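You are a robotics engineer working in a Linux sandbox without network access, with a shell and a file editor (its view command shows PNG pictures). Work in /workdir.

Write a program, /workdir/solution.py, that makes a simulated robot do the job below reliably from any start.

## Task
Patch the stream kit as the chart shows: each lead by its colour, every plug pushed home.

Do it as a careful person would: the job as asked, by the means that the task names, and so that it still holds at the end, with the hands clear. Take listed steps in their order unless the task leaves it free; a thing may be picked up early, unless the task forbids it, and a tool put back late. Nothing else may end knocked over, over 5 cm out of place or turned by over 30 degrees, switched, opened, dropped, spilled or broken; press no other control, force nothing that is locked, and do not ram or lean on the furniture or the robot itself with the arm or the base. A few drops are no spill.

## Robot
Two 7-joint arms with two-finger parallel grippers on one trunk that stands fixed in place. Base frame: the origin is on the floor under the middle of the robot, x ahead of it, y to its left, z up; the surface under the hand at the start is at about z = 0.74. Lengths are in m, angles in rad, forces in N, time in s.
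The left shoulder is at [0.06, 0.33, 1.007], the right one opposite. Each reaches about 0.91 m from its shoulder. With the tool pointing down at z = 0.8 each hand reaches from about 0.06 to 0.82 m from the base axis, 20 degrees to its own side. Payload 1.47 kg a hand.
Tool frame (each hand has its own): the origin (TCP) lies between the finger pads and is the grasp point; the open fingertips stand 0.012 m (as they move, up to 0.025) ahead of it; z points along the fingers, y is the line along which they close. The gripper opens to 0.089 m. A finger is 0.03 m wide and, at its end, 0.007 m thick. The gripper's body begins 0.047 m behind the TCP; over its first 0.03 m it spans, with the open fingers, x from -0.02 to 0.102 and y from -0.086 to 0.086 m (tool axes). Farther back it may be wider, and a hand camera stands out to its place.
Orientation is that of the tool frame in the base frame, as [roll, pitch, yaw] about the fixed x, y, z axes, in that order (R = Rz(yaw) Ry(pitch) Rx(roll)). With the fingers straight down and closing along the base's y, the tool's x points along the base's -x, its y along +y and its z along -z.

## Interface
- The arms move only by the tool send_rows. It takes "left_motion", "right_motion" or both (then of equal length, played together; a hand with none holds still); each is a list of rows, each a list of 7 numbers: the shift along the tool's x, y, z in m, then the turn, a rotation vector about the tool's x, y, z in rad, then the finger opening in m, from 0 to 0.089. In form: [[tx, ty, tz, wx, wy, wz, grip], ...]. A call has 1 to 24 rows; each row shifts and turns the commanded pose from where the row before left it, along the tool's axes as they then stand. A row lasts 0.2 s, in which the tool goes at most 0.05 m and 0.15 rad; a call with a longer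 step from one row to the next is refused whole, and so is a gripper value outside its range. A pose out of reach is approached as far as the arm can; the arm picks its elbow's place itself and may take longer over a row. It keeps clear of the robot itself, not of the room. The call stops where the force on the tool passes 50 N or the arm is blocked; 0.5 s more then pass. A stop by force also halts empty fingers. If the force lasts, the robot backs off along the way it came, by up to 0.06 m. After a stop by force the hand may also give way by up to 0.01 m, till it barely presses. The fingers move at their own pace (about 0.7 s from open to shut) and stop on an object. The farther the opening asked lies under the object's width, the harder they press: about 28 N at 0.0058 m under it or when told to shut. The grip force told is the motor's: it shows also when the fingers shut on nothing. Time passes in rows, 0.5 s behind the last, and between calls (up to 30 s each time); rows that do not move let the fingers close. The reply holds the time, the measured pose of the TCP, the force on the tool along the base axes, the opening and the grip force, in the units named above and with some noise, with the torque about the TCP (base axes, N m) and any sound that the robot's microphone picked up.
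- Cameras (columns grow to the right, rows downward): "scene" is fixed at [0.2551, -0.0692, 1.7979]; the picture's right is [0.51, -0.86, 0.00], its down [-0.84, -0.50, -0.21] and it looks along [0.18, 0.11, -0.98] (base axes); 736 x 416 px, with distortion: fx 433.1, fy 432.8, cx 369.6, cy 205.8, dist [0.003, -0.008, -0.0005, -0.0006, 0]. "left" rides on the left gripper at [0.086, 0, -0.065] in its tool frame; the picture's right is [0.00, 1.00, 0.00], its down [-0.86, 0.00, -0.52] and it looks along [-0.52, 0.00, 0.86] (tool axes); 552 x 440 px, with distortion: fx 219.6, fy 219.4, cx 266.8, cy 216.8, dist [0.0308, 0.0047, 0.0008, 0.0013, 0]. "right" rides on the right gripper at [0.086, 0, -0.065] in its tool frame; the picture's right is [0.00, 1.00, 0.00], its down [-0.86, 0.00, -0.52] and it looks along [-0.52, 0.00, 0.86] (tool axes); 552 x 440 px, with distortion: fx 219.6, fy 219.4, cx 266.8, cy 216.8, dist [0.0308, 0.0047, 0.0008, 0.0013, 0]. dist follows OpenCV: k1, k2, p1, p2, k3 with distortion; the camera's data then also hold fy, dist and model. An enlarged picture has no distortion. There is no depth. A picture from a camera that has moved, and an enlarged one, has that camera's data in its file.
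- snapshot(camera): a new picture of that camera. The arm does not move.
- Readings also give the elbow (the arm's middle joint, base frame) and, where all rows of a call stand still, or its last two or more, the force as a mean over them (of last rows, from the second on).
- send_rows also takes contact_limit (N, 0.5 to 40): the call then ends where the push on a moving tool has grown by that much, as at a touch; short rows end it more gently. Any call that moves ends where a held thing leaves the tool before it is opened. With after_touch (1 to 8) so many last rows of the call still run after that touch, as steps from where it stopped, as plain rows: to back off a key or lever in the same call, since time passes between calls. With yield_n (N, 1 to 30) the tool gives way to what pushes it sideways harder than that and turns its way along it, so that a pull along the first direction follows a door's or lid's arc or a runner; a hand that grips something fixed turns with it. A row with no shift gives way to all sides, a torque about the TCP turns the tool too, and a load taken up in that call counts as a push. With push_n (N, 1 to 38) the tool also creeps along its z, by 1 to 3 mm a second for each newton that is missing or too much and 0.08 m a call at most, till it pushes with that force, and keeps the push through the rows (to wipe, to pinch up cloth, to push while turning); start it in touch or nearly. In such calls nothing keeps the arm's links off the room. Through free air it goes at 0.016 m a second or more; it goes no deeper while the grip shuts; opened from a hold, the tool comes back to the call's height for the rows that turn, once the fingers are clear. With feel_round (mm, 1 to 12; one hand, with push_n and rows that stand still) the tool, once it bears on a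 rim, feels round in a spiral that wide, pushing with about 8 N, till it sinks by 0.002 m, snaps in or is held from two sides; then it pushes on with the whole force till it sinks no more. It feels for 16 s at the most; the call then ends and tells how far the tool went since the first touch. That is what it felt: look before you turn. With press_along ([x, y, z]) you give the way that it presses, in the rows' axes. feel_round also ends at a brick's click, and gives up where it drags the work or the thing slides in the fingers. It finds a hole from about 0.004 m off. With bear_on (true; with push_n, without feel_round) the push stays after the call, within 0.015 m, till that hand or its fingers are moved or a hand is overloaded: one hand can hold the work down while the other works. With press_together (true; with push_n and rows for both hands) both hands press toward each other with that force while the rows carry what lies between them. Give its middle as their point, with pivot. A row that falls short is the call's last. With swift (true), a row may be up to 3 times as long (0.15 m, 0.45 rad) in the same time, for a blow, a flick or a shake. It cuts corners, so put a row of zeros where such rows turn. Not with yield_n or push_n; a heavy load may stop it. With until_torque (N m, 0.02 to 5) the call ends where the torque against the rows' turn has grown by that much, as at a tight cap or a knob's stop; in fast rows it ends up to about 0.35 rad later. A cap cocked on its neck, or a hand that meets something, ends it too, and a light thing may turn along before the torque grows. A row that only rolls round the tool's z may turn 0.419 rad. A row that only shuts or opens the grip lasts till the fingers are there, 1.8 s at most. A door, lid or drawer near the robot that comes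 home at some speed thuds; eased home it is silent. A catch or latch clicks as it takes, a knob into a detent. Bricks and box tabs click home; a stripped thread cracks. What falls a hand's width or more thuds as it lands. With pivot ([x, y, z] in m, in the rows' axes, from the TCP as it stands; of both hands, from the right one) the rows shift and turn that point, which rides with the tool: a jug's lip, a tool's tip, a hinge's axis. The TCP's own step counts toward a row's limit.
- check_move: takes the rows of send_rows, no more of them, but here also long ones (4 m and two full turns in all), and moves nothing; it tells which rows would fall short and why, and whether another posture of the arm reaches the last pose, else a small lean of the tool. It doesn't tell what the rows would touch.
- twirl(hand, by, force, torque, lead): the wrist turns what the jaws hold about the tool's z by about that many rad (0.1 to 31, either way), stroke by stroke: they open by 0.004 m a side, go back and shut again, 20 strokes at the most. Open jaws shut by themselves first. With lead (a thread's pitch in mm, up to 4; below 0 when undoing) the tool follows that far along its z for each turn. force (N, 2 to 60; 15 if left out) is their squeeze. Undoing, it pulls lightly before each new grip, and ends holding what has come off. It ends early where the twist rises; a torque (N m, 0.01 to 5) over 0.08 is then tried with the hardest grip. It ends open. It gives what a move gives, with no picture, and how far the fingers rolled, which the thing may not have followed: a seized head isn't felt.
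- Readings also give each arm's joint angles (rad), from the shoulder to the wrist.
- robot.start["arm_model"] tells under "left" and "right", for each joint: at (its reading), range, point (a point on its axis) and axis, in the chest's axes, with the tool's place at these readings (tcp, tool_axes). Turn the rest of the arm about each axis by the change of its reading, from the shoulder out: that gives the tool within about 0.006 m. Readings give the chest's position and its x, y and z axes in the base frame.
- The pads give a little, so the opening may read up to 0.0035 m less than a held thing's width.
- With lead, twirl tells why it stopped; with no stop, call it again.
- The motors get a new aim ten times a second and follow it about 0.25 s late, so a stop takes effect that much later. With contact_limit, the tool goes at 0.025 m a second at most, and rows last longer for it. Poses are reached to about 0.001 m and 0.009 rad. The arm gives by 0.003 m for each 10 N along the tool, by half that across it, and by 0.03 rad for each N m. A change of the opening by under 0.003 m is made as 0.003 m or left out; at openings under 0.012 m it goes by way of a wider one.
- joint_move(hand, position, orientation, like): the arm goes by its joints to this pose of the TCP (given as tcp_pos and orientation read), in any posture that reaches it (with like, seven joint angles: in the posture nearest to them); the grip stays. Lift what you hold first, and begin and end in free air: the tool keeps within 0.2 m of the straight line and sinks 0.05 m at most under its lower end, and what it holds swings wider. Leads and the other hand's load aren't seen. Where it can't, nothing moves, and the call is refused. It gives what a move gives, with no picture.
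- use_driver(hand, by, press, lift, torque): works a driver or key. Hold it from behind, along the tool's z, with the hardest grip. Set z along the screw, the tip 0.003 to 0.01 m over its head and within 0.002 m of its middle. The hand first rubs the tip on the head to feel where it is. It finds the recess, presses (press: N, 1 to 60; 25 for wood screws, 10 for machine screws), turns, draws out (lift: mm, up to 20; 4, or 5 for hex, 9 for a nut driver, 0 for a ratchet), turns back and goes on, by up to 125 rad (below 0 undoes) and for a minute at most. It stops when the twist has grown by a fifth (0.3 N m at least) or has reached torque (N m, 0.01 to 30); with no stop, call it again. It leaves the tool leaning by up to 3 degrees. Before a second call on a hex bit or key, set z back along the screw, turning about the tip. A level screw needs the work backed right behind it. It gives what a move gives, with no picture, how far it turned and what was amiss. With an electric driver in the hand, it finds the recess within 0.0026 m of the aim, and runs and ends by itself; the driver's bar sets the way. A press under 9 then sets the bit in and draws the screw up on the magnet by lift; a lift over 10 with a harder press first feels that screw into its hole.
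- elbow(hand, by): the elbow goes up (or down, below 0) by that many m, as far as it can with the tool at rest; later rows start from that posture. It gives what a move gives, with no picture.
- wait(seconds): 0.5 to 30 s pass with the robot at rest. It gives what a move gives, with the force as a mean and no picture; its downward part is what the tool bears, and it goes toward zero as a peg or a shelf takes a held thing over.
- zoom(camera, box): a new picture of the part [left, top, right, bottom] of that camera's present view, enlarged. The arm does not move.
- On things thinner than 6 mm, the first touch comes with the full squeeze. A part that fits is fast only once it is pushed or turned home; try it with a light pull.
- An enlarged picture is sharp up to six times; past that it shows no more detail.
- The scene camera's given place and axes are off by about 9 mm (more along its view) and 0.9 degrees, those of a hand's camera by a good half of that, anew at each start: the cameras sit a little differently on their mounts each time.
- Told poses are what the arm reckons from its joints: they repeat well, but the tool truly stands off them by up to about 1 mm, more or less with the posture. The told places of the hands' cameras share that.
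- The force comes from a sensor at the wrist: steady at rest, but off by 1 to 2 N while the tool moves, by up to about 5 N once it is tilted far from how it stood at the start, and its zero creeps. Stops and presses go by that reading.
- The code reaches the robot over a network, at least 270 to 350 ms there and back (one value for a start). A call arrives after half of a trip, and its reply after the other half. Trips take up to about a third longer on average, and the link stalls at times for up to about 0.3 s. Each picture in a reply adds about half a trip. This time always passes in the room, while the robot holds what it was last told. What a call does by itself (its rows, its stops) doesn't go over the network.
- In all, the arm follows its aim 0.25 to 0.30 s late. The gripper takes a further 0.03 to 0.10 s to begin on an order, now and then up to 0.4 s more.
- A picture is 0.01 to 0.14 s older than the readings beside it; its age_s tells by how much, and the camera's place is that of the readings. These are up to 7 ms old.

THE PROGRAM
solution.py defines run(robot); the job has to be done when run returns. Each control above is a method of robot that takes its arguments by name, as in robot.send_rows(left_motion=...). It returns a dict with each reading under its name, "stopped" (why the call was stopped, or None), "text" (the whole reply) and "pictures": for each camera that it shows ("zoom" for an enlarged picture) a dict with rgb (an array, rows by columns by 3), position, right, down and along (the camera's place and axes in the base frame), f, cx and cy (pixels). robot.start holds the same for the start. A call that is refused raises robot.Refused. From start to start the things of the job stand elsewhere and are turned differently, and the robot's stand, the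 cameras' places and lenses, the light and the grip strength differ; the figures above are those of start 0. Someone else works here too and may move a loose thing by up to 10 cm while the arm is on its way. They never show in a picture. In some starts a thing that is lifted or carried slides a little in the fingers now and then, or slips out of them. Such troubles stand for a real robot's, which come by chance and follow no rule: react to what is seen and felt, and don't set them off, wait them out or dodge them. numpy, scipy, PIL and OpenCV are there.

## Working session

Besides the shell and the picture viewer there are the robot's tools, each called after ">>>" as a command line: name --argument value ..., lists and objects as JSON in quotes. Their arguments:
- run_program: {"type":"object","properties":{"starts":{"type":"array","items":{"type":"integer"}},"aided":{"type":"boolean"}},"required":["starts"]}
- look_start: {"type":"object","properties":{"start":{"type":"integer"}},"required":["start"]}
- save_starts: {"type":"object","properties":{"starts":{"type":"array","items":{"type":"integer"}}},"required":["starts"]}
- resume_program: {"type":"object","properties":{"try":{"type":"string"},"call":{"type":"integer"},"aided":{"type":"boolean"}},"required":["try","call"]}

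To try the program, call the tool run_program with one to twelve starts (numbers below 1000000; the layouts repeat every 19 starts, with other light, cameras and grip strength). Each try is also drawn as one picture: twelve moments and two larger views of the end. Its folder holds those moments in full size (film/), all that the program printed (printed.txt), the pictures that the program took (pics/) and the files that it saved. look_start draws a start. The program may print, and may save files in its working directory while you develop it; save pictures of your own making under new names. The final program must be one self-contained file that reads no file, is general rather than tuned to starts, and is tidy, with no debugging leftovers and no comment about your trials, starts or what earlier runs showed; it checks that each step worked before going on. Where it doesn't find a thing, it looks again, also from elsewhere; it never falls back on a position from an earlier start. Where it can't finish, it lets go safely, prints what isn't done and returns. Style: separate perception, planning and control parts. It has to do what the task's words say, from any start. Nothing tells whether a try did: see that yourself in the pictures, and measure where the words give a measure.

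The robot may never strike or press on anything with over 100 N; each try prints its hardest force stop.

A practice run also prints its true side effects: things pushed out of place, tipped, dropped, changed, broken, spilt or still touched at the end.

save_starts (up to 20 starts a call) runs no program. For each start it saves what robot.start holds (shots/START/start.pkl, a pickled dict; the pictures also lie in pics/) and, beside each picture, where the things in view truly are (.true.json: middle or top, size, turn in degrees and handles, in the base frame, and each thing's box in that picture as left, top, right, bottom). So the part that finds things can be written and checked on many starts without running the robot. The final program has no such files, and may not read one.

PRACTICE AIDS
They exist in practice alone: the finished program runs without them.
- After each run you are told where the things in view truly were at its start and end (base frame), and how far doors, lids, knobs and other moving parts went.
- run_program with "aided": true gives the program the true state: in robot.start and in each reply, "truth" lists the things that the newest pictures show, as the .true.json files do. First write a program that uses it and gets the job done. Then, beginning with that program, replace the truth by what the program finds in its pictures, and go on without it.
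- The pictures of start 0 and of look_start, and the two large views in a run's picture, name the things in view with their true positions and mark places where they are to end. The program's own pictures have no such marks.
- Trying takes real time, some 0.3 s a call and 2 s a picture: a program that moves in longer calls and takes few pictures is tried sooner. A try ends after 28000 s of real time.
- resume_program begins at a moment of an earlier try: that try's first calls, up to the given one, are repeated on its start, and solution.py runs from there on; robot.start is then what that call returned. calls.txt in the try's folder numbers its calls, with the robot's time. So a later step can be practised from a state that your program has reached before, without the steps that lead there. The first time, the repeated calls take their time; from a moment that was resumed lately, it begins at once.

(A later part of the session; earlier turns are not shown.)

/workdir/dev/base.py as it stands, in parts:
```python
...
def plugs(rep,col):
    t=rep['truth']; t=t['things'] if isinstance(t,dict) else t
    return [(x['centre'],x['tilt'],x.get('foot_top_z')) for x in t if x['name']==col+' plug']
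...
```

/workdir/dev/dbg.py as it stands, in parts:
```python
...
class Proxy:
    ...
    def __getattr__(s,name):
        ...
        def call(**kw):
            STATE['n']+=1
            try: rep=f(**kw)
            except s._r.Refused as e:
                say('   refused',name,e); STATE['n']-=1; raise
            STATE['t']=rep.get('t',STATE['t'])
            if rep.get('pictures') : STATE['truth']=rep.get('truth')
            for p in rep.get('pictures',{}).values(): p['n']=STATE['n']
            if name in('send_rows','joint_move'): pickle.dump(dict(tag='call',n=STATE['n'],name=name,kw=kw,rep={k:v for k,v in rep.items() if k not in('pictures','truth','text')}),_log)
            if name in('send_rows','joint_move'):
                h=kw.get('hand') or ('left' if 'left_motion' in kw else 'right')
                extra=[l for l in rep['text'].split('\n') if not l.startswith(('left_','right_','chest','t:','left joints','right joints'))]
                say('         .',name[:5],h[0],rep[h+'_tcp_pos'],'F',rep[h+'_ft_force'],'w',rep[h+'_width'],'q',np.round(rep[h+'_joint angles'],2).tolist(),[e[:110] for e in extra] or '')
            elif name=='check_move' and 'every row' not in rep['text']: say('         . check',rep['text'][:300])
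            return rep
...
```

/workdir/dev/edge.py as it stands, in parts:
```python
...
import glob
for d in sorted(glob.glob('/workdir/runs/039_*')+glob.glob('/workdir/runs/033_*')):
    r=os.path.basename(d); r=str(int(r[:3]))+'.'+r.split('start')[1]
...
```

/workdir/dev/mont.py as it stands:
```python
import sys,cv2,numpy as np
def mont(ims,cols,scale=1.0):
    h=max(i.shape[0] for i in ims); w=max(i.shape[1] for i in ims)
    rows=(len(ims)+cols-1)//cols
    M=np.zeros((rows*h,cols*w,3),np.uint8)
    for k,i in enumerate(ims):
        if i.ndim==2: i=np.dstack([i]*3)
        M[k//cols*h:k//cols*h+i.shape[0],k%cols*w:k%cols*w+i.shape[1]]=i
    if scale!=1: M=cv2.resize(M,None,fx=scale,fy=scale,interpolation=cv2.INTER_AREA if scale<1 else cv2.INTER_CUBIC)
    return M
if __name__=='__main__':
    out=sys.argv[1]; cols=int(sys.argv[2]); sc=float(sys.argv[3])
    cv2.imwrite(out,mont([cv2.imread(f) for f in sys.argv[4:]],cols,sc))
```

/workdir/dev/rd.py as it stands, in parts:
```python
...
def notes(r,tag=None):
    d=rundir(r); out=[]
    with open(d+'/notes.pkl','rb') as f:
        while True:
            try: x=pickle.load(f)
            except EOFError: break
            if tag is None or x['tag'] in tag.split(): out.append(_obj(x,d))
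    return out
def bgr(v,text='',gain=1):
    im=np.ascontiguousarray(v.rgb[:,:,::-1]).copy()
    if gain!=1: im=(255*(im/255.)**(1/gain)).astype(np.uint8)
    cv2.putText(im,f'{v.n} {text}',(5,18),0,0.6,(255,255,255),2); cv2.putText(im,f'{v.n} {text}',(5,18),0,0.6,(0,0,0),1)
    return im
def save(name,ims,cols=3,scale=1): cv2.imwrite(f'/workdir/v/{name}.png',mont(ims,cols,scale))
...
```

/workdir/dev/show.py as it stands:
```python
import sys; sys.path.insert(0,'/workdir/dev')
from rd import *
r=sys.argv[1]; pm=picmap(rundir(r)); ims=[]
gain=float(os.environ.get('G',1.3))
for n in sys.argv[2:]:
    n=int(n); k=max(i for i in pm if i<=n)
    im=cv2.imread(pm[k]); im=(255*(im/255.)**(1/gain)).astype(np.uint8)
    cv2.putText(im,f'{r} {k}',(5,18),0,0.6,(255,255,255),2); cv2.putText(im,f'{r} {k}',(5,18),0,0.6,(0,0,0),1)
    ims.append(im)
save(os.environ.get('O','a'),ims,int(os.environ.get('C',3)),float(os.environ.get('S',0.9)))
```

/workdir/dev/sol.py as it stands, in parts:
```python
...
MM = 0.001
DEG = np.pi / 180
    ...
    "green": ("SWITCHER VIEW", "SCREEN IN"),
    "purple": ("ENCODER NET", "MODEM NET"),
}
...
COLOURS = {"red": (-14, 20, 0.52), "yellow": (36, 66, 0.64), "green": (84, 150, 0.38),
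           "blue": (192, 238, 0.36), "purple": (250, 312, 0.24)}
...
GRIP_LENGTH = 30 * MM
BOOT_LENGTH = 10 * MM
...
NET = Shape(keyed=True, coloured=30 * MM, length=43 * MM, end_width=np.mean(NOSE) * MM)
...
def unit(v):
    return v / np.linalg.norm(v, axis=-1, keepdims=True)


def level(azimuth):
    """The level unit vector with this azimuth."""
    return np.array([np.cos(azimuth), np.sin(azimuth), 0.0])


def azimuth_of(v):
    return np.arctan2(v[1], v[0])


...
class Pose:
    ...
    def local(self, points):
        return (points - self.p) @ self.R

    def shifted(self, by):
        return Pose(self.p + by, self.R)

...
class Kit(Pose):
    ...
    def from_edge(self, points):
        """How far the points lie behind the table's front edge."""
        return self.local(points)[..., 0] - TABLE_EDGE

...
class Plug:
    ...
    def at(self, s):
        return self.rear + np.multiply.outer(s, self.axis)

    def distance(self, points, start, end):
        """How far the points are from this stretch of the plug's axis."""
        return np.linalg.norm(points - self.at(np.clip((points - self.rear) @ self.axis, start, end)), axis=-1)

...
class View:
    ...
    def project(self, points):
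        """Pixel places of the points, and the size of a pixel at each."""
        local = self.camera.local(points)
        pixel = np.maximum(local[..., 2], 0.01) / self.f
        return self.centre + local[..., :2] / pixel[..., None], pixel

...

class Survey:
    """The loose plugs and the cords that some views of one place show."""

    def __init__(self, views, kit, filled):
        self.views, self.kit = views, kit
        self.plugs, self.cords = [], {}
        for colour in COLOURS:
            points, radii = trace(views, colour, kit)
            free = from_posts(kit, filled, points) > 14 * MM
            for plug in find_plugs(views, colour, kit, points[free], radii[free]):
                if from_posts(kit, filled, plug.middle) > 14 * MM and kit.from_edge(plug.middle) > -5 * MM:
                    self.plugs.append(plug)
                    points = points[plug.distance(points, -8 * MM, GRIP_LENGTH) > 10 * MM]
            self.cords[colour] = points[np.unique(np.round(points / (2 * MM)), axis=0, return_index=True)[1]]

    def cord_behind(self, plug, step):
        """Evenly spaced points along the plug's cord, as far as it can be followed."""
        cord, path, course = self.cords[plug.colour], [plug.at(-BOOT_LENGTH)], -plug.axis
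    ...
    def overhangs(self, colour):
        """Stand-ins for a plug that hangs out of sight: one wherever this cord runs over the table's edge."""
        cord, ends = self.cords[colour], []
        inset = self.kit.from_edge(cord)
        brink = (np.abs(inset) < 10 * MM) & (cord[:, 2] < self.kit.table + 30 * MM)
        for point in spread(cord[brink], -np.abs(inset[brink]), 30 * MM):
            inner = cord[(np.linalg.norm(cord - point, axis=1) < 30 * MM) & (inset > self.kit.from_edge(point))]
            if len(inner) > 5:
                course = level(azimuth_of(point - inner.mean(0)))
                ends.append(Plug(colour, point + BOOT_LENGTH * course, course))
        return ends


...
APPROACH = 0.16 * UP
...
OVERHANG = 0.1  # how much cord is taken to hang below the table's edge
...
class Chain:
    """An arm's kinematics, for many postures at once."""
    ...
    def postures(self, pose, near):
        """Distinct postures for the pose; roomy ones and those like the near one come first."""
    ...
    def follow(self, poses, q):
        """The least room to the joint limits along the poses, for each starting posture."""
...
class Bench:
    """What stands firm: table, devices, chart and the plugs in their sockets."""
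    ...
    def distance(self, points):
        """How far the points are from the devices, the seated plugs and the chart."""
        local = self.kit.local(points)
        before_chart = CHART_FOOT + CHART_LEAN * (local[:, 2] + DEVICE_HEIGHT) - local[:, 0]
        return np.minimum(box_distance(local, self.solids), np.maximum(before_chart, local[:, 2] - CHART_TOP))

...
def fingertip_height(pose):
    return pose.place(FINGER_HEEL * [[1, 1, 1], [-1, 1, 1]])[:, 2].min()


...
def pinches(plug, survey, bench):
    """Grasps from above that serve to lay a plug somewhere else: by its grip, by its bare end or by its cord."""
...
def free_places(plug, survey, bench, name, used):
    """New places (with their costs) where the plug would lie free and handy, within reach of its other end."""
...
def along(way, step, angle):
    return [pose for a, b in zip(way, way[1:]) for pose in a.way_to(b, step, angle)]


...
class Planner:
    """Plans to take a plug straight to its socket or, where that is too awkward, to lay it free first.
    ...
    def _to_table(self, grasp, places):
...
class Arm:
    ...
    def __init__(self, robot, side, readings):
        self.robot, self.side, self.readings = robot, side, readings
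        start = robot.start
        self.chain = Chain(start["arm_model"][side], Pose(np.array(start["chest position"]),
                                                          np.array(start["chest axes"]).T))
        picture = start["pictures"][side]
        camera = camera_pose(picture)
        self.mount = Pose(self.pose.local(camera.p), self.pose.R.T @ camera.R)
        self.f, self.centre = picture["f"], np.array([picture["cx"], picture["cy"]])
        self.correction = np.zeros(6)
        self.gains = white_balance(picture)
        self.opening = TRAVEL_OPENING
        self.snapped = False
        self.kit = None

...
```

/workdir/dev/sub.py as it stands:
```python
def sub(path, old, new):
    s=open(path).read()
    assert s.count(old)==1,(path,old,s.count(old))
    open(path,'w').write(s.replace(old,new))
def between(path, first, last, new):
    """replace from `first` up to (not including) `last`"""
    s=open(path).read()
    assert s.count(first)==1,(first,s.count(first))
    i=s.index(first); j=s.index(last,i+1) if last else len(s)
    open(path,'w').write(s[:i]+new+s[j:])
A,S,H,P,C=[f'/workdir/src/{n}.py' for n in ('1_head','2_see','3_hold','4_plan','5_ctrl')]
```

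View /workdir/v/a.png

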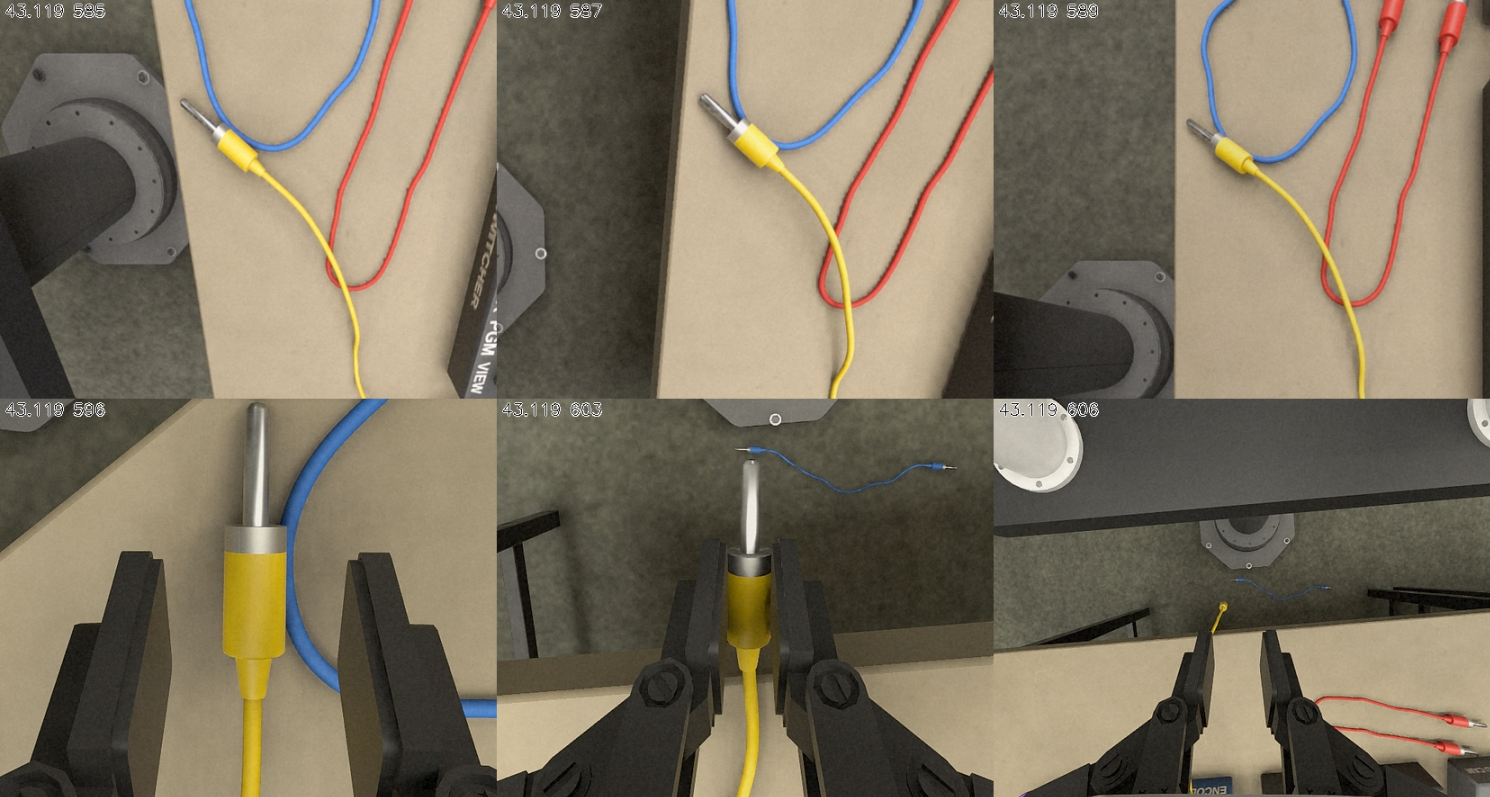

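```bash
cd /workdir && cat > /tmp/t2.py <<'E'
import sys; sys.path.insert(0,'/workdir/dev')
from rd import *
np.set_printoptions(precision=4,suppress=True,linewidth=200)
ns=notes('43.119','survey relook')
sv=[x for x in ns if x['tag']=='survey' and x['n']==589][0]['survey']
rl=[x for x in ns if x['tag']=='relook' and x['n']==596][0]
g=rl['grasp']; pl=sv.plugs[0]
b=sv.cords['blue']; near=b[pl.distance(b,-0.02,0.06)<0.02]
loc=g.shut.local(near)
print(np.c_[(near-pl.rear)@pl.axis, loc, near[:,2]][np.argsort((near-pl.rear)@pl.axis)]/MM)
print(g.shut.p, fingertip_height(g.shut), g.cost)
ims=[]
for v in sv.views+[rl['view']]:
    im=bgr(v)
    for u in v.project(b)[0]: cv2.circle(im,tuple(u.astype(int)),1,(255,255,255),-1)
    ims.append(im)
save('a',ims,2,1.0)
E
python3 /tmp/t2.py
```

```text
[[ -8.7686 -29.7579  18.2643  16.3716 742.0103]
 [ -7.774  -28.8606  17.4706  16.8051 742.0103]
 [ -6.0592 -27.3133  15.3987  17.5525 742.0103]
 [ -5.7848 -27.0657  15.8831  17.6721 742.0103]
 [ -5.1271 -26.4722  14.6537  17.9588 742.0103]
 [ -4.7902 -26.1682  15.0893  18.1056 742.0103]
 [ -2.8007 -24.3731  13.5015  18.9728 742.0103]
 [ -2.7604 -23.5975  12.807   17.6816 743.5103]
 [ -1.8766 -22.8001  12.9404  18.0668 743.5103]
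 [ -0.9733 -22.7242  12.7781  19.7693 742.0103]
 [ -0.0588 -21.1599  12.2212  18.8591 743.5103]
 [  0.8464 -19.6039  11.6717  17.9449 745.0103]
 [  1.3465 -20.631   11.6602  20.7804 742.0103]
 [  2.4167 -19.6654  11.3868  21.2468 742.0103]
 [ 32.5206   7.4974  10.1186  34.368  742.0103]
 [ 33.2864   8.1884  10.1893  34.7018 742.0103]
 [ 34.813    9.5659  10.3303  35.3672 742.0103]
 [ 36.8951  11.4446  11.3696  36.2747 742.0103]
 [ 37.4546  11.9493  12.2648  36.5185 742.0103]
 [ 38.6825  13.0573  11.9542  37.0537 742.0103]
 [ 41.0071  15.1548  13.4222  38.0669 742.0103]
 [ 41.2368  15.3621  12.8803  38.1671 742.0103]
 [ 41.5532  15.6476  14.3056  38.305  742.0103]
 [ 43.0374  16.9867  14.4357  38.9518 742.0103]
 [ 44.3147  18.1393  15.3771  39.5086 742.0103]
 [ 45.8499  19.5244  16.7472  40.1777 742.0103]
 [ 46.5226  20.1315  16.3095  40.4709 742.0103]
 [ 47.3724  20.8982  18.1061  40.8413 742.0103]
 [ 47.9689  21.4365  17.6782  41.1013 742.0103]
 [ 49.7663  23.0582  19.3793  41.8847 742.0103]]
[0.3985 0.1395 0.7697] 0.7411103029162068 0.135
```

View /workdir/v/a.png

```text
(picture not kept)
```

```bash
cd /workdir && cat > /tmp/t3.py <<'E'
import sys; sys.path.insert(0,'/workdir/dev')
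from rd import *
np.set_printoptions(precision=4,suppress=True,linewidth=200)
def state(r,n):
    ns=notes(r,'survey start')
    x=[x for x in ns if x['tag']=='survey' and x['n']==n][0]
    st=ns[0]['start']; chest=Pose(np.array(st['chest position']),np.array(st['chest axes']).T)
    chains={s:Chain(st['arm_model'][s],chest) for s in ('right','left')}
    post={s:np.array(st[s+'_joint angles']) for s in chains}
    x['survey'].kit=x['kit']
    return x,chains,post
for r,n in (('43.108',317),('43.115',238),('43.125',265)):
    x,chains,post=state(r,n); sv=x['survey']; bench=Bench(x['kit'],x['filled'])
    P=Planner(sv,bench,'ENCODER NET',chains,post,[],[])
    for e in sv.overhangs('purple'):
        gs=[g for g in pinches(e,sv,bench) if g and g.slack]
        places=free_places(e,sv,bench,'ENCODER NET',[])
        print(r,len(gs),len(places),[round(g.cost,2) for g in sorted(gs,key=lambda g:g.cost)[:16]])
        for g in sorted(gs,key=lambda g:g.cost)[:6]:
            g=replace(g,slack=g.slack+OVERHANG)
            opts=P._to_table(g,places)
            q=chains['right'].postures(g.entry.shifted(APPROACH),post['right'])
            print('  ',g.spot,round(azimuth_of(g.shut.R[:,0])/DEG),len(opts),len(q),[chains['right'].follow([g.shut,*along(w,0.1,0.45)],q) for _,w,_ in opts] if len(q) else '')
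        print([(round(c,2),x['kit'].local(p.middle)[:2],round(azimuth_of(p.axis)/DEG)) for c,p in places[:6]])
E
python3 /tmp/t3.py
```

```text
43.108 0 14 []
[(np.float64(1.13), array([-0.138 , -0.2601]), 125), (np.float64(1.17), array([-0.138 , -0.2901]), 125), (np.float64(1.2), array([-0.122 , -0.2901]), 125), (np.float64(1.23), array([-0.138 , -0.3201]), 125), (np.float64(1.26), array([-0.122 , -0.3201]), 125), (np.float64(1.3), array([-0.138 , -0.3501]), 125)]
43.115 0 14 []
[(np.float64(0.92), array([-0.138 , -0.3027]), 125), (np.float64(0.95), array([-0.122 , -0.3027]), 125), (np.float64(0.97), array([-0.138 , -0.3327]), 125), (np.float64(1.0), array([-0.122 , -0.3327]), 125), (np.float64(1.02), array([-0.106 , -0.3027]), 125), (np.float64(1.04), array([-0.138 , -0.3627]), 125)]
43.125 0 14 []
[(np.float64(0.96), array([-0.138 , -0.2922]), 125), (np.float64(1.0), array([-0.122 , -0.2922]), 125), (np.float64(1.01), array([-0.138 , -0.3222]), 125), (np.float64(1.04), array([-0.122 , -0.3222]), 125), (np.float64(1.07), array([-0.138 , -0.3522]), 125), (np.float64(1.08), array([-0.106 , -0.2922]), 125)]
```

```bash
cd /workdir && cat > /tmp/t4.py <<'E'
exec(open('/tmp/t3.py').read().split("for r,n in")[0])
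ims=[]
for r,n in (('43.108',317),('43.115',238),('43.125',265)):
    x,chains,post=state(r,n); sv=x['survey']; bench=Bench(x['kit'],x['filled'])
    for e in sv.overhangs('purple'):
        c=sv.cord_behind(e,8*MM); print(r,len(c),x['kit'].local(c)/MM,[(p.colour,p.middle,p.score) for p in sv.plugs])
    for v in sv.views:
        im=bgr(v)
        for u in v.project(sv.cords['purple'])[0]: cv2.circle(im,tuple(u.astype(int)),1,(255,255,255),-1)
        for u in v.project(c)[0]: cv2.circle(im,tuple(u.astype(int)),3,(0,255,0),1)
        ims.append(im)
save('a',ims,3,0.8)
E
python3 /tmp/t4.py
```

```text
43.108 1 [[-261.1142 -227.7442  -38.5   ]] [('green', array([ 0.5113, -0.375 ,  0.7476]), np.float64(0.918897730143974))]
43.115 1 [[-260.8028 -254.2297  -40.    ]] []
43.125 1 [[-260.8108 -270.1916  -37.    ]] []
```

View /workdir/v/a.png

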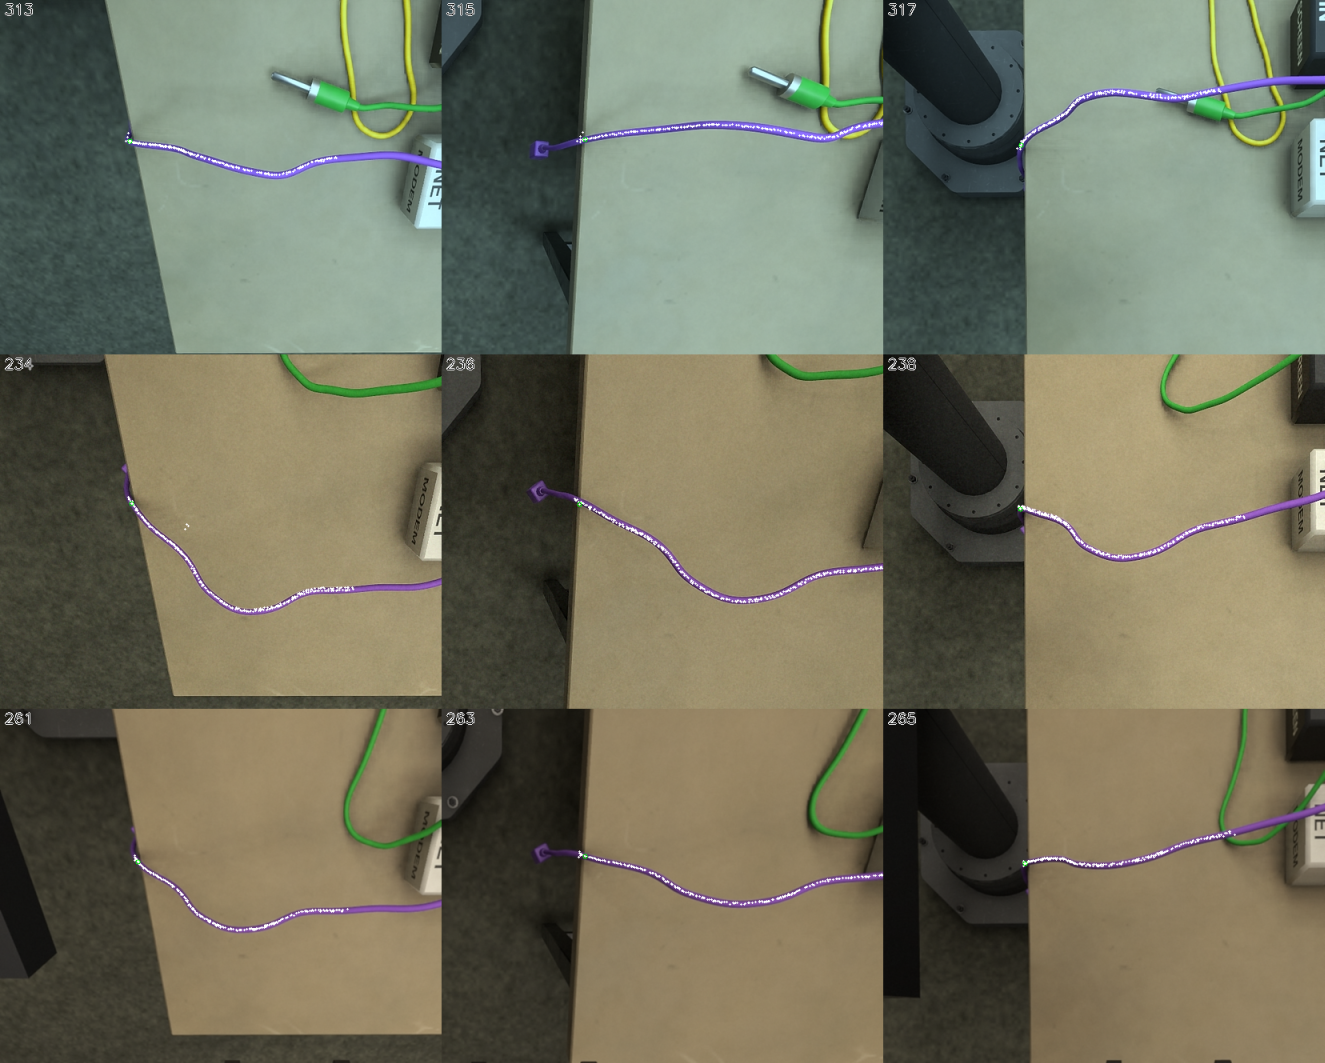

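```bash
cd /workdir && cat > /tmp/e3.py <<'E'
import sys; sys.path.insert(0,'/workdir/dev')
from sub import *
sub(S,'''course = level(azimuth_of(point - inner.mean(0)))''','''course = unit(point - inner.mean(0))''')
sub(S,'''class Survey:
''','''def bridged(cord, plug):
    """The cord's points, with the gap filled in where it runs along or under this plug, which hides it."""
    s = (cord - plug.rear) @ plug.axis
    beside = (plug.distance(cord, -np.inf, np.inf) < 14 * MM) & (s > -BOOT_LENGTH) & (s < GRIP_LENGTH + 10 * MM)
    near = cord[beside][np.argsort(s[beside])]
    gaps = [(a, b) for a, b in zip(near, near[1:]) if (b - a) @ plug.axis > 10 * MM]
    return np.concatenate([cord, *(np.linspace(a, b, int(np.linalg.norm(b - a) / (1.5 * MM))) for a, b in gaps)])


class Survey:
''')
sub(S,'''axis=0, return_index=True)[1]]
''','''axis=0, return_index=True)[1]]
        for colour, plug in product(COLOURS, self.plugs):
            self.cords[colour] = bridged(self.cords[colour], plug)
''')
E
python3 /tmp/e3.py; cat src/[1-9]_*.py > dev/sol.py; python3 /tmp/t3.py 2>&1 | grep -v float64\(1 | cut -c1-200 | head -24; cat > /tmp/t5.py <<'E'
import sys; sys.path.insert(0,'/workdir/dev')
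from rd import *
import glob
tot=0; ims=[]
for d in sorted(glob.glob('/workdir/runs/039_*')+glob.glob('/workdir/runs/033_*')):
    r=os.path.basename(d); r=str(int(r[:3]))+'.'+r.split('start')[1]; seen=[]
    for x in notes(r,'survey'):
        sv=x['survey']; tot+=1
        for c,p in product(COLOURS,sv.plugs):
            b=bridged(sv.cords[c],p)[len(sv.cords[c]):]
            if len(b) and not any(np.linalg.norm(b.mean(0)-q)<0.006 for q in seen):
                seen.append(b.mean(0))
                v=sv.views[0]; u0=v.project(p.middle)[0]
                M=np.array([[2.5,0,110-2.5*u0[0]],[0,2.5,110-2.5*u0[1]]])
                im=cv2.warpAffine(np.ascontiguousarray(v.rgb[:,:,::-1]),M,(220,220),flags=cv2.INTER_CUBIC)
                for u in v.project(b)[0]: cv2.circle(im,tuple((M@[*u,1]).astype(int)),1,(255,255,255),-1)
                cv2.putText(im,f"{r} {x['n']} {c}/{p.colour[0]} {p.score:.1f}",(2,12),0,0.42,(255,255,255),1)
                ims.append(im)
print(tot,len(ims)); save('a',ims[:35],7,1.0)
E
python3 /tmp/t5.py
```

```text
   [ 0.3605 -0.4044  0.7504] -176 2 2 [array([ 0.4016, -1.    ]), array([0.347, 0.   ])]
   [ 0.3605 -0.4044  0.7504] 4 2 2 [array([0.3392, 0.3377]), array([0.3392, 0.3377])]
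   [ 0.366  -0.4042  0.7561] -176 2 2 [array([ 0.3953, -1.    ]), array([0.3428, 0.    ])]
   [ 0.366  -0.4042  0.7561] 4 2 2 [array([0.3587, 0.3572]), array([0.3587, 0.3572])]
   [ 0.3722 -0.4036  0.7612] -175 2 2 [array([ 0.3818, -1.    ]), array([ 0.3334, -1.    ])]
   [ 0.3722 -0.4036  0.7612] 5 2 2 [array([0.3799, 0.3786]), array([0.3799, 0.3786])]
   [ 0.3591 -0.3865  0.7489] 147 2 2 [array([ 0.3212, -1.    ]), array([ 0.3212, -1.    ])]
   [ 0.3591 -0.3865  0.7489] -33 2 2 [array([0.3207, 0.3203]), array([0.3207, 0.3203])]
   [ 0.364  -0.3897  0.7544] 146 2 2 [array([ 0.3407, -1.    ]), array([ 0.3407, -1.    ])]
   [ 0.364  -0.3897  0.7544] -34 2 2 [array([0.3402, 0.3398]), array([0.3402, 0.3398])]
   [ 0.369  -0.3931  0.7596] 148 2 2 [array([ 0.3615, -1.    ]), array([ 0.3615, -1.    ])]
   [ 0.369  -0.3931  0.7596] -32 2 2 [array([0.3606, 0.3602]), array([0.3606, 0.3602])]
   [ 0.3104 -0.3517  0.7513] 162 2 2 [array([ 0.159, -1.   ]), array([ 0.159, -1.   ])]
   [ 0.3104 -0.3517  0.7513] -18 2 2 [array([0.1517, 0.1432]), array([0.1517, 0.1432])]
   [ 0.316  -0.3534  0.7568] 165 2 2 [array([ 0.1857, -1.    ]), array([ 0.1857, -1.    ])]
   [ 0.316  -0.3534  0.7568] -15 2 2 [array([0.1716, 0.1649]), array([0.1716, 0.1649])]
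   [ 0.3218 -0.3547  0.7621] 166 2 2 [array([ 0.2079, -1.    ]), array([ 0.2079, -1.    ])]
   [ 0.3218 -0.3547  0.7621] -14 2 2 [array([0.1923, 0.1866]), array([0.1923, 0.1866])]
320 7
```

View /workdir/v/a.png

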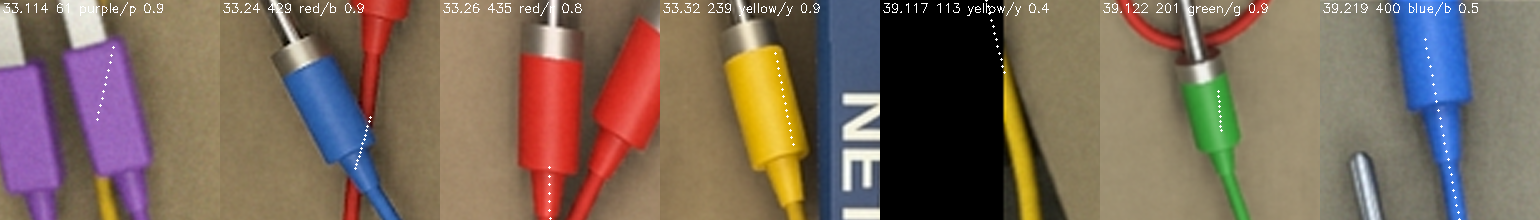

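```bash
cd /workdir && cat > /tmp/e4.py <<'E'
import sys; sys.path.insert(0,'/workdir/dev')
from sub import *
sub(S,'''        for colour, plug in product(COLOURS, self.plugs):
            self.cords[colour] = bridged(self.cords[colour], plug)
''','''        for colour, plug in product(COLOURS, self.plugs):
            if colour != plug.colour:
                self.cords[colour] = bridged(self.cords[colour], plug)
''')
E
python3 /tmp/e4.py; cat src/[1-9]_*.py > dev/sol.py
for s in 108 110 113 114 115 116 117 119 120 122 125 126; do awk -v s=$s '/PLAN/{p=$0} /relook/{r=$0} /\. send_/{l=$0} /SETBACK the fingers did not|SETBACK the plug no longer|SETBACK the plug lies|SETBACK a finger/{print s, substr(p,1,125); print "      ", substr($0,1,70), "|", substr(r,1,70)}' runs/043_start$s/dbg.txt; done
```

```text
108 [ 61   92.2] PLAN right plug [ 0.4473 -0.2807  0.7476] width 0.015 slack 0.0 open 0.033 angle 30 cost 1.75 2.7 [ 1.43 -1.11 -
       [ 78  140.9] SETBACK the plug lies askew in the fingers | [ 65  105.2]    relook 0.96 moved [ 0.6538 -0.0115  0.0003] 0.4
108 [148  290.6] PLAN right lay [ 0.6001 -0.2662  0.7671] width 0.0046 slack 0.016 open 0.019 angle 64 cost 2.35 4.79 [ 0.21  0.2
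       [159  318.1] SETBACK the fingers did not close on the plug | [106  199.5]    relook 0.96 moved [ 0.749   0.2781 -0.0033] -0.2
108 [648 1313.7] PLAN right lay [ 0.3461 -0.0955  0.7585] width 0.015 slack 0.0 open 0.033 angle 22 cost 1.73 4.66 [ 0.17 -0.34  
       [660 1345.0] SETBACK the fingers did not close on the plug | [652 1327.3]    relook 0.62 moved [-0.1068  3.2268  0.0098] -12.6
108 [694 1399.7] PLAN right lay [ 0.3481 -0.0866  0.7651] width 0.015 slack 0.0 open 0.033 angle -2 cost 1.43 4.34 [ 0.68  0.09 -
       [702 1421.8] SETBACK the plug no longer lies where it was seen | [698 1412.5]    relook 0.48 moved [13.9148 10.2893  0.0046] -8.6
108 [730 1467.9] PLAN right lay [ 0.348  -0.0877  0.7637] width 0.015 slack 0.0 open 0.033 angle -50 cost 1.38 4.28 [-0.18 -0.92 
       [738 1491.8] SETBACK the plug no longer lies where it was seen | [734 1482.5]    relook 0.46 moved [-24.815  -17.0613   0.0502] -63.3
108 [772 1546.1] PLAN right lay [ 0.3481 -0.0875  0.7638] width 0.015 slack 0.0 open 0.033 angle 24 cost 1.86 4.77 [ 0.23 -0.3   
       [784 1574.6] SETBACK the fingers did not close on the plug | [776 1557.6]    relook 0.67 moved [-0.2405  0.6604  0.0003] -2.4
108 [818 1627.5] PLAN right lay [ 0.3474 -0.0865  0.7637] width 0.00635 slack 0.0 open 0.024 angle 24 cost 2.17 5.09 [ 0.23 -0.29
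       [829 1654.1] SETBACK the fingers did not close on the plug | [822 1639.1]    relook 0.68 moved [ 0.0476 -0.2207  0.0072] -1.5
108 [974 1971.5] PLAN left lay [0.3504 0.0737 0.7511] width 0.015 slack 0.0 open 0.033 angle 69 cost 2.19 5.18 [ 0.72 -0.22 -0.  
       [986 2002.3] SETBACK the fingers did not close on the plug | [978 1984.3]    relook 0.52 moved [  0.3509 -10.3808  -0.0138] 14.8
110 [311  568.6] PLAN right plug [ 0.312  -0.3167  0.7503] width 0.015 slack 0.0 open 0.033 angle 32 cost 0.01 0.67 [ 1.17 -1.02 
       [320  589.0] SETBACK the plug lies askew in the fingers, or something  | [315  579.0]    relook 0.95 moved [-0.1704 -1.0351  0.0127] -0.1
110 [475  914.4] PLAN right plug [ 0.258  -0.1854  0.7543] width 0.015 slack 0.0 open 0.033 angle 29 cost 2.02 2.4 [ 1.78 -0.93 -
       [487  943.4] SETBACK the fingers did not close on the plug | [479  925.1]    relook 0.43 moved [-7.1404 -0.7899 -0.0071] 3.0
110 [770 1523.4] PLAN left plug [0.462  0.19   0.7515] width 0.015 slack 0.0 open 0.032 angle 34 cost 2.08 2.36 [ 0.84 -0.42 -0.3
       [780 1545.4] SETBACK the plug lies askew in the fingers | [774 1535.3]    relook 0.92 moved [0.1341 0.3827 0.0092] 0.2
113 [818 1746.0] PLAN left lay [0.2531 0.1413 0.7554] width 0.015 slack 0.0 open 0.033 angle -2 cost 2.37 5.51 [ 0.41 -0.27  0.27
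       [826 1769.3] SETBACK the plug no longer lies where it was seen | [822 1759.2]    relook 0.39 moved [15.9088 -2.6788  0.0136] 21.3
113 [875 1846.3] PLAN left lay [0.2309 0.1543 0.7436] width 0.0046 slack 0.116 open 0.025 angle 90 cost 1.04 4.24 [-0.36 -1.11  0
       [886 1876.3] SETBACK the fingers did not close on the plug | [822 1759.2]    relook 0.39 moved [15.9088 -2.6788  0.0136] 21.3
114 [997 2000.0] PLAN left plug [0.3492 0.0942 0.7475] width 0.015 slack 0.0 open 0.033 angle 30 cost 0.1 0.33 [ 1.26  0.85 -0.82
       [1014 2046.2] SETBACK the plug lies askew in the fingers | [1001 2009.9]    relook 0.93 moved [ 0.781   0.3797 -0.0103] 0.6
116 [889 1876.3] PLAN left plug [0.3288 0.0315 0.7543] width 0.015 slack 0.0 open 0.033 angle 37 cost 1.93 2.15 [-0.13 -0.91  1.0
       [903 1908.7] SETBACK the fingers did not close on the plug | [895 1891.2]    relook 0.44 moved [ 6.2246 -3.829  -0.0034] 3.7
117 [265  552.2] PLAN right plug [ 0.3568 -0.2666  0.7476] width 0.015 slack 0.0 open 0.033 angle 30 cost 0.1 0.35 [ 1.44 -1.18 -
       [274  572.1] SETBACK the plug lies askew in the fingers, or something  | [269  561.7]    relook 0.87 moved [-0.6347  1.7571  0.0102] -0.2
117 [291  606.1] PLAN right plug [ 0.3572 -0.2659  0.7476] width 0.015 slack 0.0 open 0.033 angle 30 cost 2.1 2.35 [ 1.44 -1.17 -
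       [300  626.2] SETBACK the plug lies askew in the fingers, or something  | [295  615.7]    relook 0.88 moved [-0.7683  2.0226  0.0204] -0.1
117 [877 1905.8] PLAN left plug [0.4664 0.3019 0.7474] width 0.015 slack 0.0 open 0.038 angle 30 cost 2.57 2.63 [-1.27 -1.12  1.6
       [890 1936.6] SETBACK the fingers did not close on the plug | [881 1916.7]    relook 0.9 moved [-0.9196  0.3031 -0.0171] -0.6
119 [460  893.3] PLAN right lay [ 0.3541 -0.1858  0.7599] width 0.015 slack 0.0 open 0.033 angle 24 cost 1.92 4.75 [-0.08 -0.51  
       [468  914.2] SETBACK the plug no longer lies where it was seen | [464  905.0]    relook 0.66 moved [-4.3644 15.3754  0.0127] -6.9
120 [578 1207.6] PLAN right lay [ 0.1795 -0.1195  0.7436] width 0.0046 slack 0.116 open 0.025 angle -90 cost 1.04 4.43 [-0.01 -1.
       [588 1236.9] SETBACK the fingers did not close on the plug | [499 1062.2]    relook 0.68 moved [-0.2263 -0.8187 -0.0063] 0.7
120 [678 1414.8] PLAN right plug [ 0.2731 -0.149   0.7476] width 0.015 slack 0.0 open 0.033 angle 44 cost 0.63 1.13 [ 2.19 -0.79 
       [687 1435.3] SETBACK the plug lies askew in the fingers | [682 1426.1]    relook 0.93 moved [7.9404 2.7534 0.0042] 0.7
120 [725 1521.4] PLAN right plug [ 0.2847 -0.1039  0.7476] width 0.015 slack 0.0 open 0.033 angle 44 cost 0.63 1.16 [ 2.03 -0.65 
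       [734 1541.5] SETBACK the plug lies askew in the fingers | [729 1532.4]    relook 0.92 moved [8.9582 0.3281 0.0101] 0.5
120 [772 1624.8] PLAN right plug [ 0.2898 -0.0552  0.7476] width 0.015 slack 0.0 open 0.033 angle 44 cost 0.63 1.2 [ 0.43 -0.    
       [781 1645.6] SETBACK the plug lies askew in the fingers | [776 1636.5]    relook 0.93 moved [-0.52   -0.2199 -0.0006] -0.5
120 [797 1680.2] PLAN right plug [ 0.3056 -0.0646  0.7476] width 0.015 slack 0.0 open 0.033 angle 44 cost 0.63 1.19 [ 0.39  0.03 
       [806 1699.5] SETBACK the plug lies askew in the fingers | [801 1690.3]    relook 0.92 moved [ 0.295   0.7412 -0.0027] 3.4
120 [1073 2300.3] PLAN left lay [0.1977 0.2165 0.7614] width 0.015 slack 0.0 open 0.033 angle 44 cost 2.09 4.96 [-0.08 -1.32  0.9
       [1085 2331.1] SETBACK the fingers did not close on the plug | [1077 2312.4]    relook 0.59 moved [-4.8185  7.284   0.007 ] -70.7
122 [879 1776.1] PLAN left lay [0.3002 0.0424 0.7541] width 0.015 slack 0.0 open 0.033 angle -2 cost 2.12 5.13 [ 0.36 -0.01  0.33
       [891 1805.0] SETBACK the fingers did not close on the plug | [883 1787.8]    relook 0.34 moved [ 4.1887 -3.8338 -0.0162] 18.3
126 [953 1916.3] PLAN left lay [0.2488 0.175  0.7572] width 0.015 slack 0.0 open 0.033 angle -9 cost 1.67 4.62 [ 0.47 -0.75 -0.17
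       [961 1937.4] SETBACK the plug no longer lies where it was seen | [957 1927.7]    relook 0.37 moved [ 14.1179 -20.4891  -0.0178] -71.3
```

```bash
cd /workdir && awk '{n=substr($0,2,4)+0} n>=678 && n<=830' runs/043_start120/dbg.txt | grep 'held\|fit\|PLAN\|SETB\|SURVEY' | cut -c1-220; C=4 S=0.68 python3 dev/show.py 43.120 678 682 687 691 729 734 776 781 801 806 813 819; cat > /tmp/t6.py <<'E'
import sys; sys.path.insert(0,'/workdir/dev')
from rd import *
import glob
for d in sorted(glob.glob('/workdir/runs/043_*')+glob.glob('/workdir/runs/039_*')+glob.glob('/workdir/runs/033_*')):
    r=os.path.basename(d); r=str(int(r[:3]))+'.'+r.split('start')[1]; out=[]
    for x in notes(r,'survey'):
        for p in x['survey'].plugs:
            e=x['kit'].from_edge(p.middle)
            if e<0.03:
                tr=[t for t in (x['truth'] or []) if t['name']==p.colour+' plug']
                dd=min([np.linalg.norm(np.array(t['centre'])-p.at(0.025)) for t in tr]+[9])
                out.append((round(e*1000),round(float(p.score),2),'T' if dd<0.015 else 'F'))
    if out: print(r,sorted(set(out)))
E
python3 /tmp/t6.py
```

```text
[678 1414.8] SURVEY [ 0.2715 -0.1735  0.7501] [('yellow', [0.273, -0.149, 0.748], -177, 0, 0.91)]
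[678 1414.8] PLAN right plug [ 0.2731 -0.149   0.7476] width 0.015 slack 0.0 open 0.033 angle 44 cost 0.63 1.13 [ 2.19 -0.79 -1.54  2.16 -0.2   1.66 -2.22] None
[687 1435.3]       fit 0.2 [4.3 2.  0.2 1.9 0.2]
[687 1435.3]       fit 0.24 [ 2.6  0.6 -0.3 -1.4  8.9]
[687 1435.3]    held 0.2 False dtip [3.3 3.8 2.8] dang 0.2
[687 1435.3] SETBACK the plug lies askew in the fingers
[703 1470.1] SURVEY [ 0.3257 -0.1564  0.7501] [('yellow', [0.328, -0.131, 0.748], -169, 0, 0.91), ('yellow', [0.452, -0.087, 0.762], -139, 82, 0.44)]
[703 1470.1] PLAN right lay [ 0.3276 -0.1313  0.7476] width 0.015 slack 0.0 open 0.033 angle 90 cost 0.0 3.48 [ 0.91 -0.44 -0.25  2.57 -0.13  1.   -2.59] [ 0.2761 -0.1013  0.7476]
[725 1521.4] SURVEY [ 0.2853 -0.129   0.7501] [('yellow', [0.285, -0.104, 0.748], 159, 0, 0.9)]
[725 1521.4] PLAN right plug [ 0.2847 -0.1039  0.7476] width 0.015 slack 0.0 open 0.033 angle 44 cost 0.63 1.16 [ 2.03 -0.65 -1.51  2.26  0.04  1.39 -2.09] None
[734 1541.5]       fit 0.21 [ 0.8 -1.   0.1 -0.2 -0. ]
[734 1541.5]       fit 0.24 [-2.4 -0.6  0.7  0.4 19.9]
[734 1541.5]    held 0.21 False dtip [ 0.7 -1.2  0.5] dang -0.0
[734 1541.5] SETBACK the plug lies askew in the fingers
[750 1575.7] SURVEY [ 0.3223 -0.1353  0.7501] [('yellow', [0.318, -0.11, 0.748], 166, 0, 0.89), ('yellow', [0.441, -0.085, 0.76], 54, 17, 0.53)]
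[750 1575.7] PLAN right lay [ 0.3181 -0.1095  0.7476] width 0.015 slack 0.0 open 0.033 angle 90 cost 0.0 4.13 [ 0.83 -0.4  -0.11  2.56 -0.05  0.98 -2.14] [ 0.2762 -0.0495  0.7476]
[772 1624.8] SURVEY [ 0.2961 -0.0839  0.7501] [('yellow', [0.29, -0.055, 0.748], 148, 0, 0.9)]
[772 1624.8] PLAN right plug [ 0.2898 -0.0552  0.7476] width 0.015 slack 0.0 open 0.033 angle 44 cost 0.63 1.2 [ 0.43 -0.    0.01  2.26  0.65  1.44 -2.43] None
[781 1645.6]       fit 0.23 [-4.4 -0.9  0.   0.  -0.1]
[781 1645.6]       fit 0.34 [-14.4  -0.   -3.6  -0.6  11.8]
[781 1645.6]    held 0.26 False dtip [ -6.7  -0.6 -15.1] dang 11.8
[781 1645.6] SETBACK the plug lies askew in the fingers
[797 1680.2] SURVEY [ 0.3081 -0.0911  0.7501] [('yellow', [0.306, -0.065, 0.748], 148, 0, 0.89)]
[797 1680.2] PLAN right plug [ 0.3056 -0.0646  0.7476] width 0.015 slack 0.0 open 0.033 angle 44 cost 0.63 1.19 [ 0.39  0.03  0.01  2.22  0.63  1.46 -2.45] None
[806 1699.5]       fit 0.23 [-1.9 -1.  -0.1 -0.9 -0.1]
[806 1699.5]       fit 0.27 [-12.4  -0.6  -9.3  -0.1  30.6]
[806 1699.5]    held 0.23 False dtip [-1.5 -1.8 -1.3] dang -0.1
[806 1699.5] SETBACK the plug lies askew in the fingers
[823 1737.4] SURVEY [0.2622 0.3786 0.7501] [('red', [0.345, 0.275, 0.748], 80, 0, 0.91), ('red', [0.39, 0.267, 0.748], 80, 0, 0.91), ('blue', [0.242, 0.415, 0.748], 76, 0, 0.93), ('blue', [0.286, 0.404, 0.748], 76, 0, 0.
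[823 1737.4] PLAN left plug [0.2861 0.4036 0.7476] width 0.015 slack 0.0 open 0.033 angle 30 cost 0.1 0.88 [-0.18 -1.07  1.    3.04 -0.23  1.09  1.82] None
[823 1737.4] PLAN left plug [0.2861 0.4036 0.7476] width 0.015 slack 0.0 open 0.033 angle 30 cost 0.1 0.98 [-0.18 -1.07  1.    3.04 -0.23  1.09  1.82] None
[823 1737.4] PLAN left plug [0.2861 0.4036 0.7476] width 0.015 slack 0.0 open 0.033 angle 30 cost 0.1 1.01 [-0.34 -1.43  1.33  3.04  0.28  1.1   1.42] None
[823 1737.4] PLAN left plug [0.2861 0.4036 0.7476] width 0.015 slack 0.0 open 0.038 angle 30 cost 0.89 1.08 [-0.5  -0.9   1.12  2.85 -0.23  1.18  1.96] None
33.110 [(-19, 0.47, 'F')]
33.112 [(-3, 0.43, 'F')]
33.24 [(-4, 0.44, 'F'), (3, 0.42, 'F')]
33.25 [(26, 0.96, 'T')]
33.27 [(29, 0.96, 'T')]
39.117 [(-3, 0.42, 'F')]
39.119 [(-8, 0.45, 'F')]
39.120 [(26, 0.95, 'T'), (27, 0.95, 'T')]
39.122 [(29, 0.97, 'T')]
39.123 [(27, 0.93, 'T')]
43.108 [(-5, 0.53, 'F'), (-4, 0.42, 'F'), (-4, 0.59, 'F'), (-3, 0.58, 'F'), (-3, 0.59, 'F'), (-2, 0.59, 'F'), (-1, 0.43, 'F')]
43.110 [(8, 0.49, 'F')]
43.113 [(1, 0.43, 'F')]
43.116 [(16, 0.9, 'T'), (18, 0.91, 'T')]
43.117 [(-4, 0.42, 'F')]
43.119 [(3, 0.53, 'F')]
43.120 [(-4, 0.47, 'F'), (26, 0.95, 'T'), (28, 0.95, 'T')]
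43.122 [(-1, 0.47, 'F'), (29, 0.97, 'T')]
43.126 [(-2, 0.57, 'F')]
```

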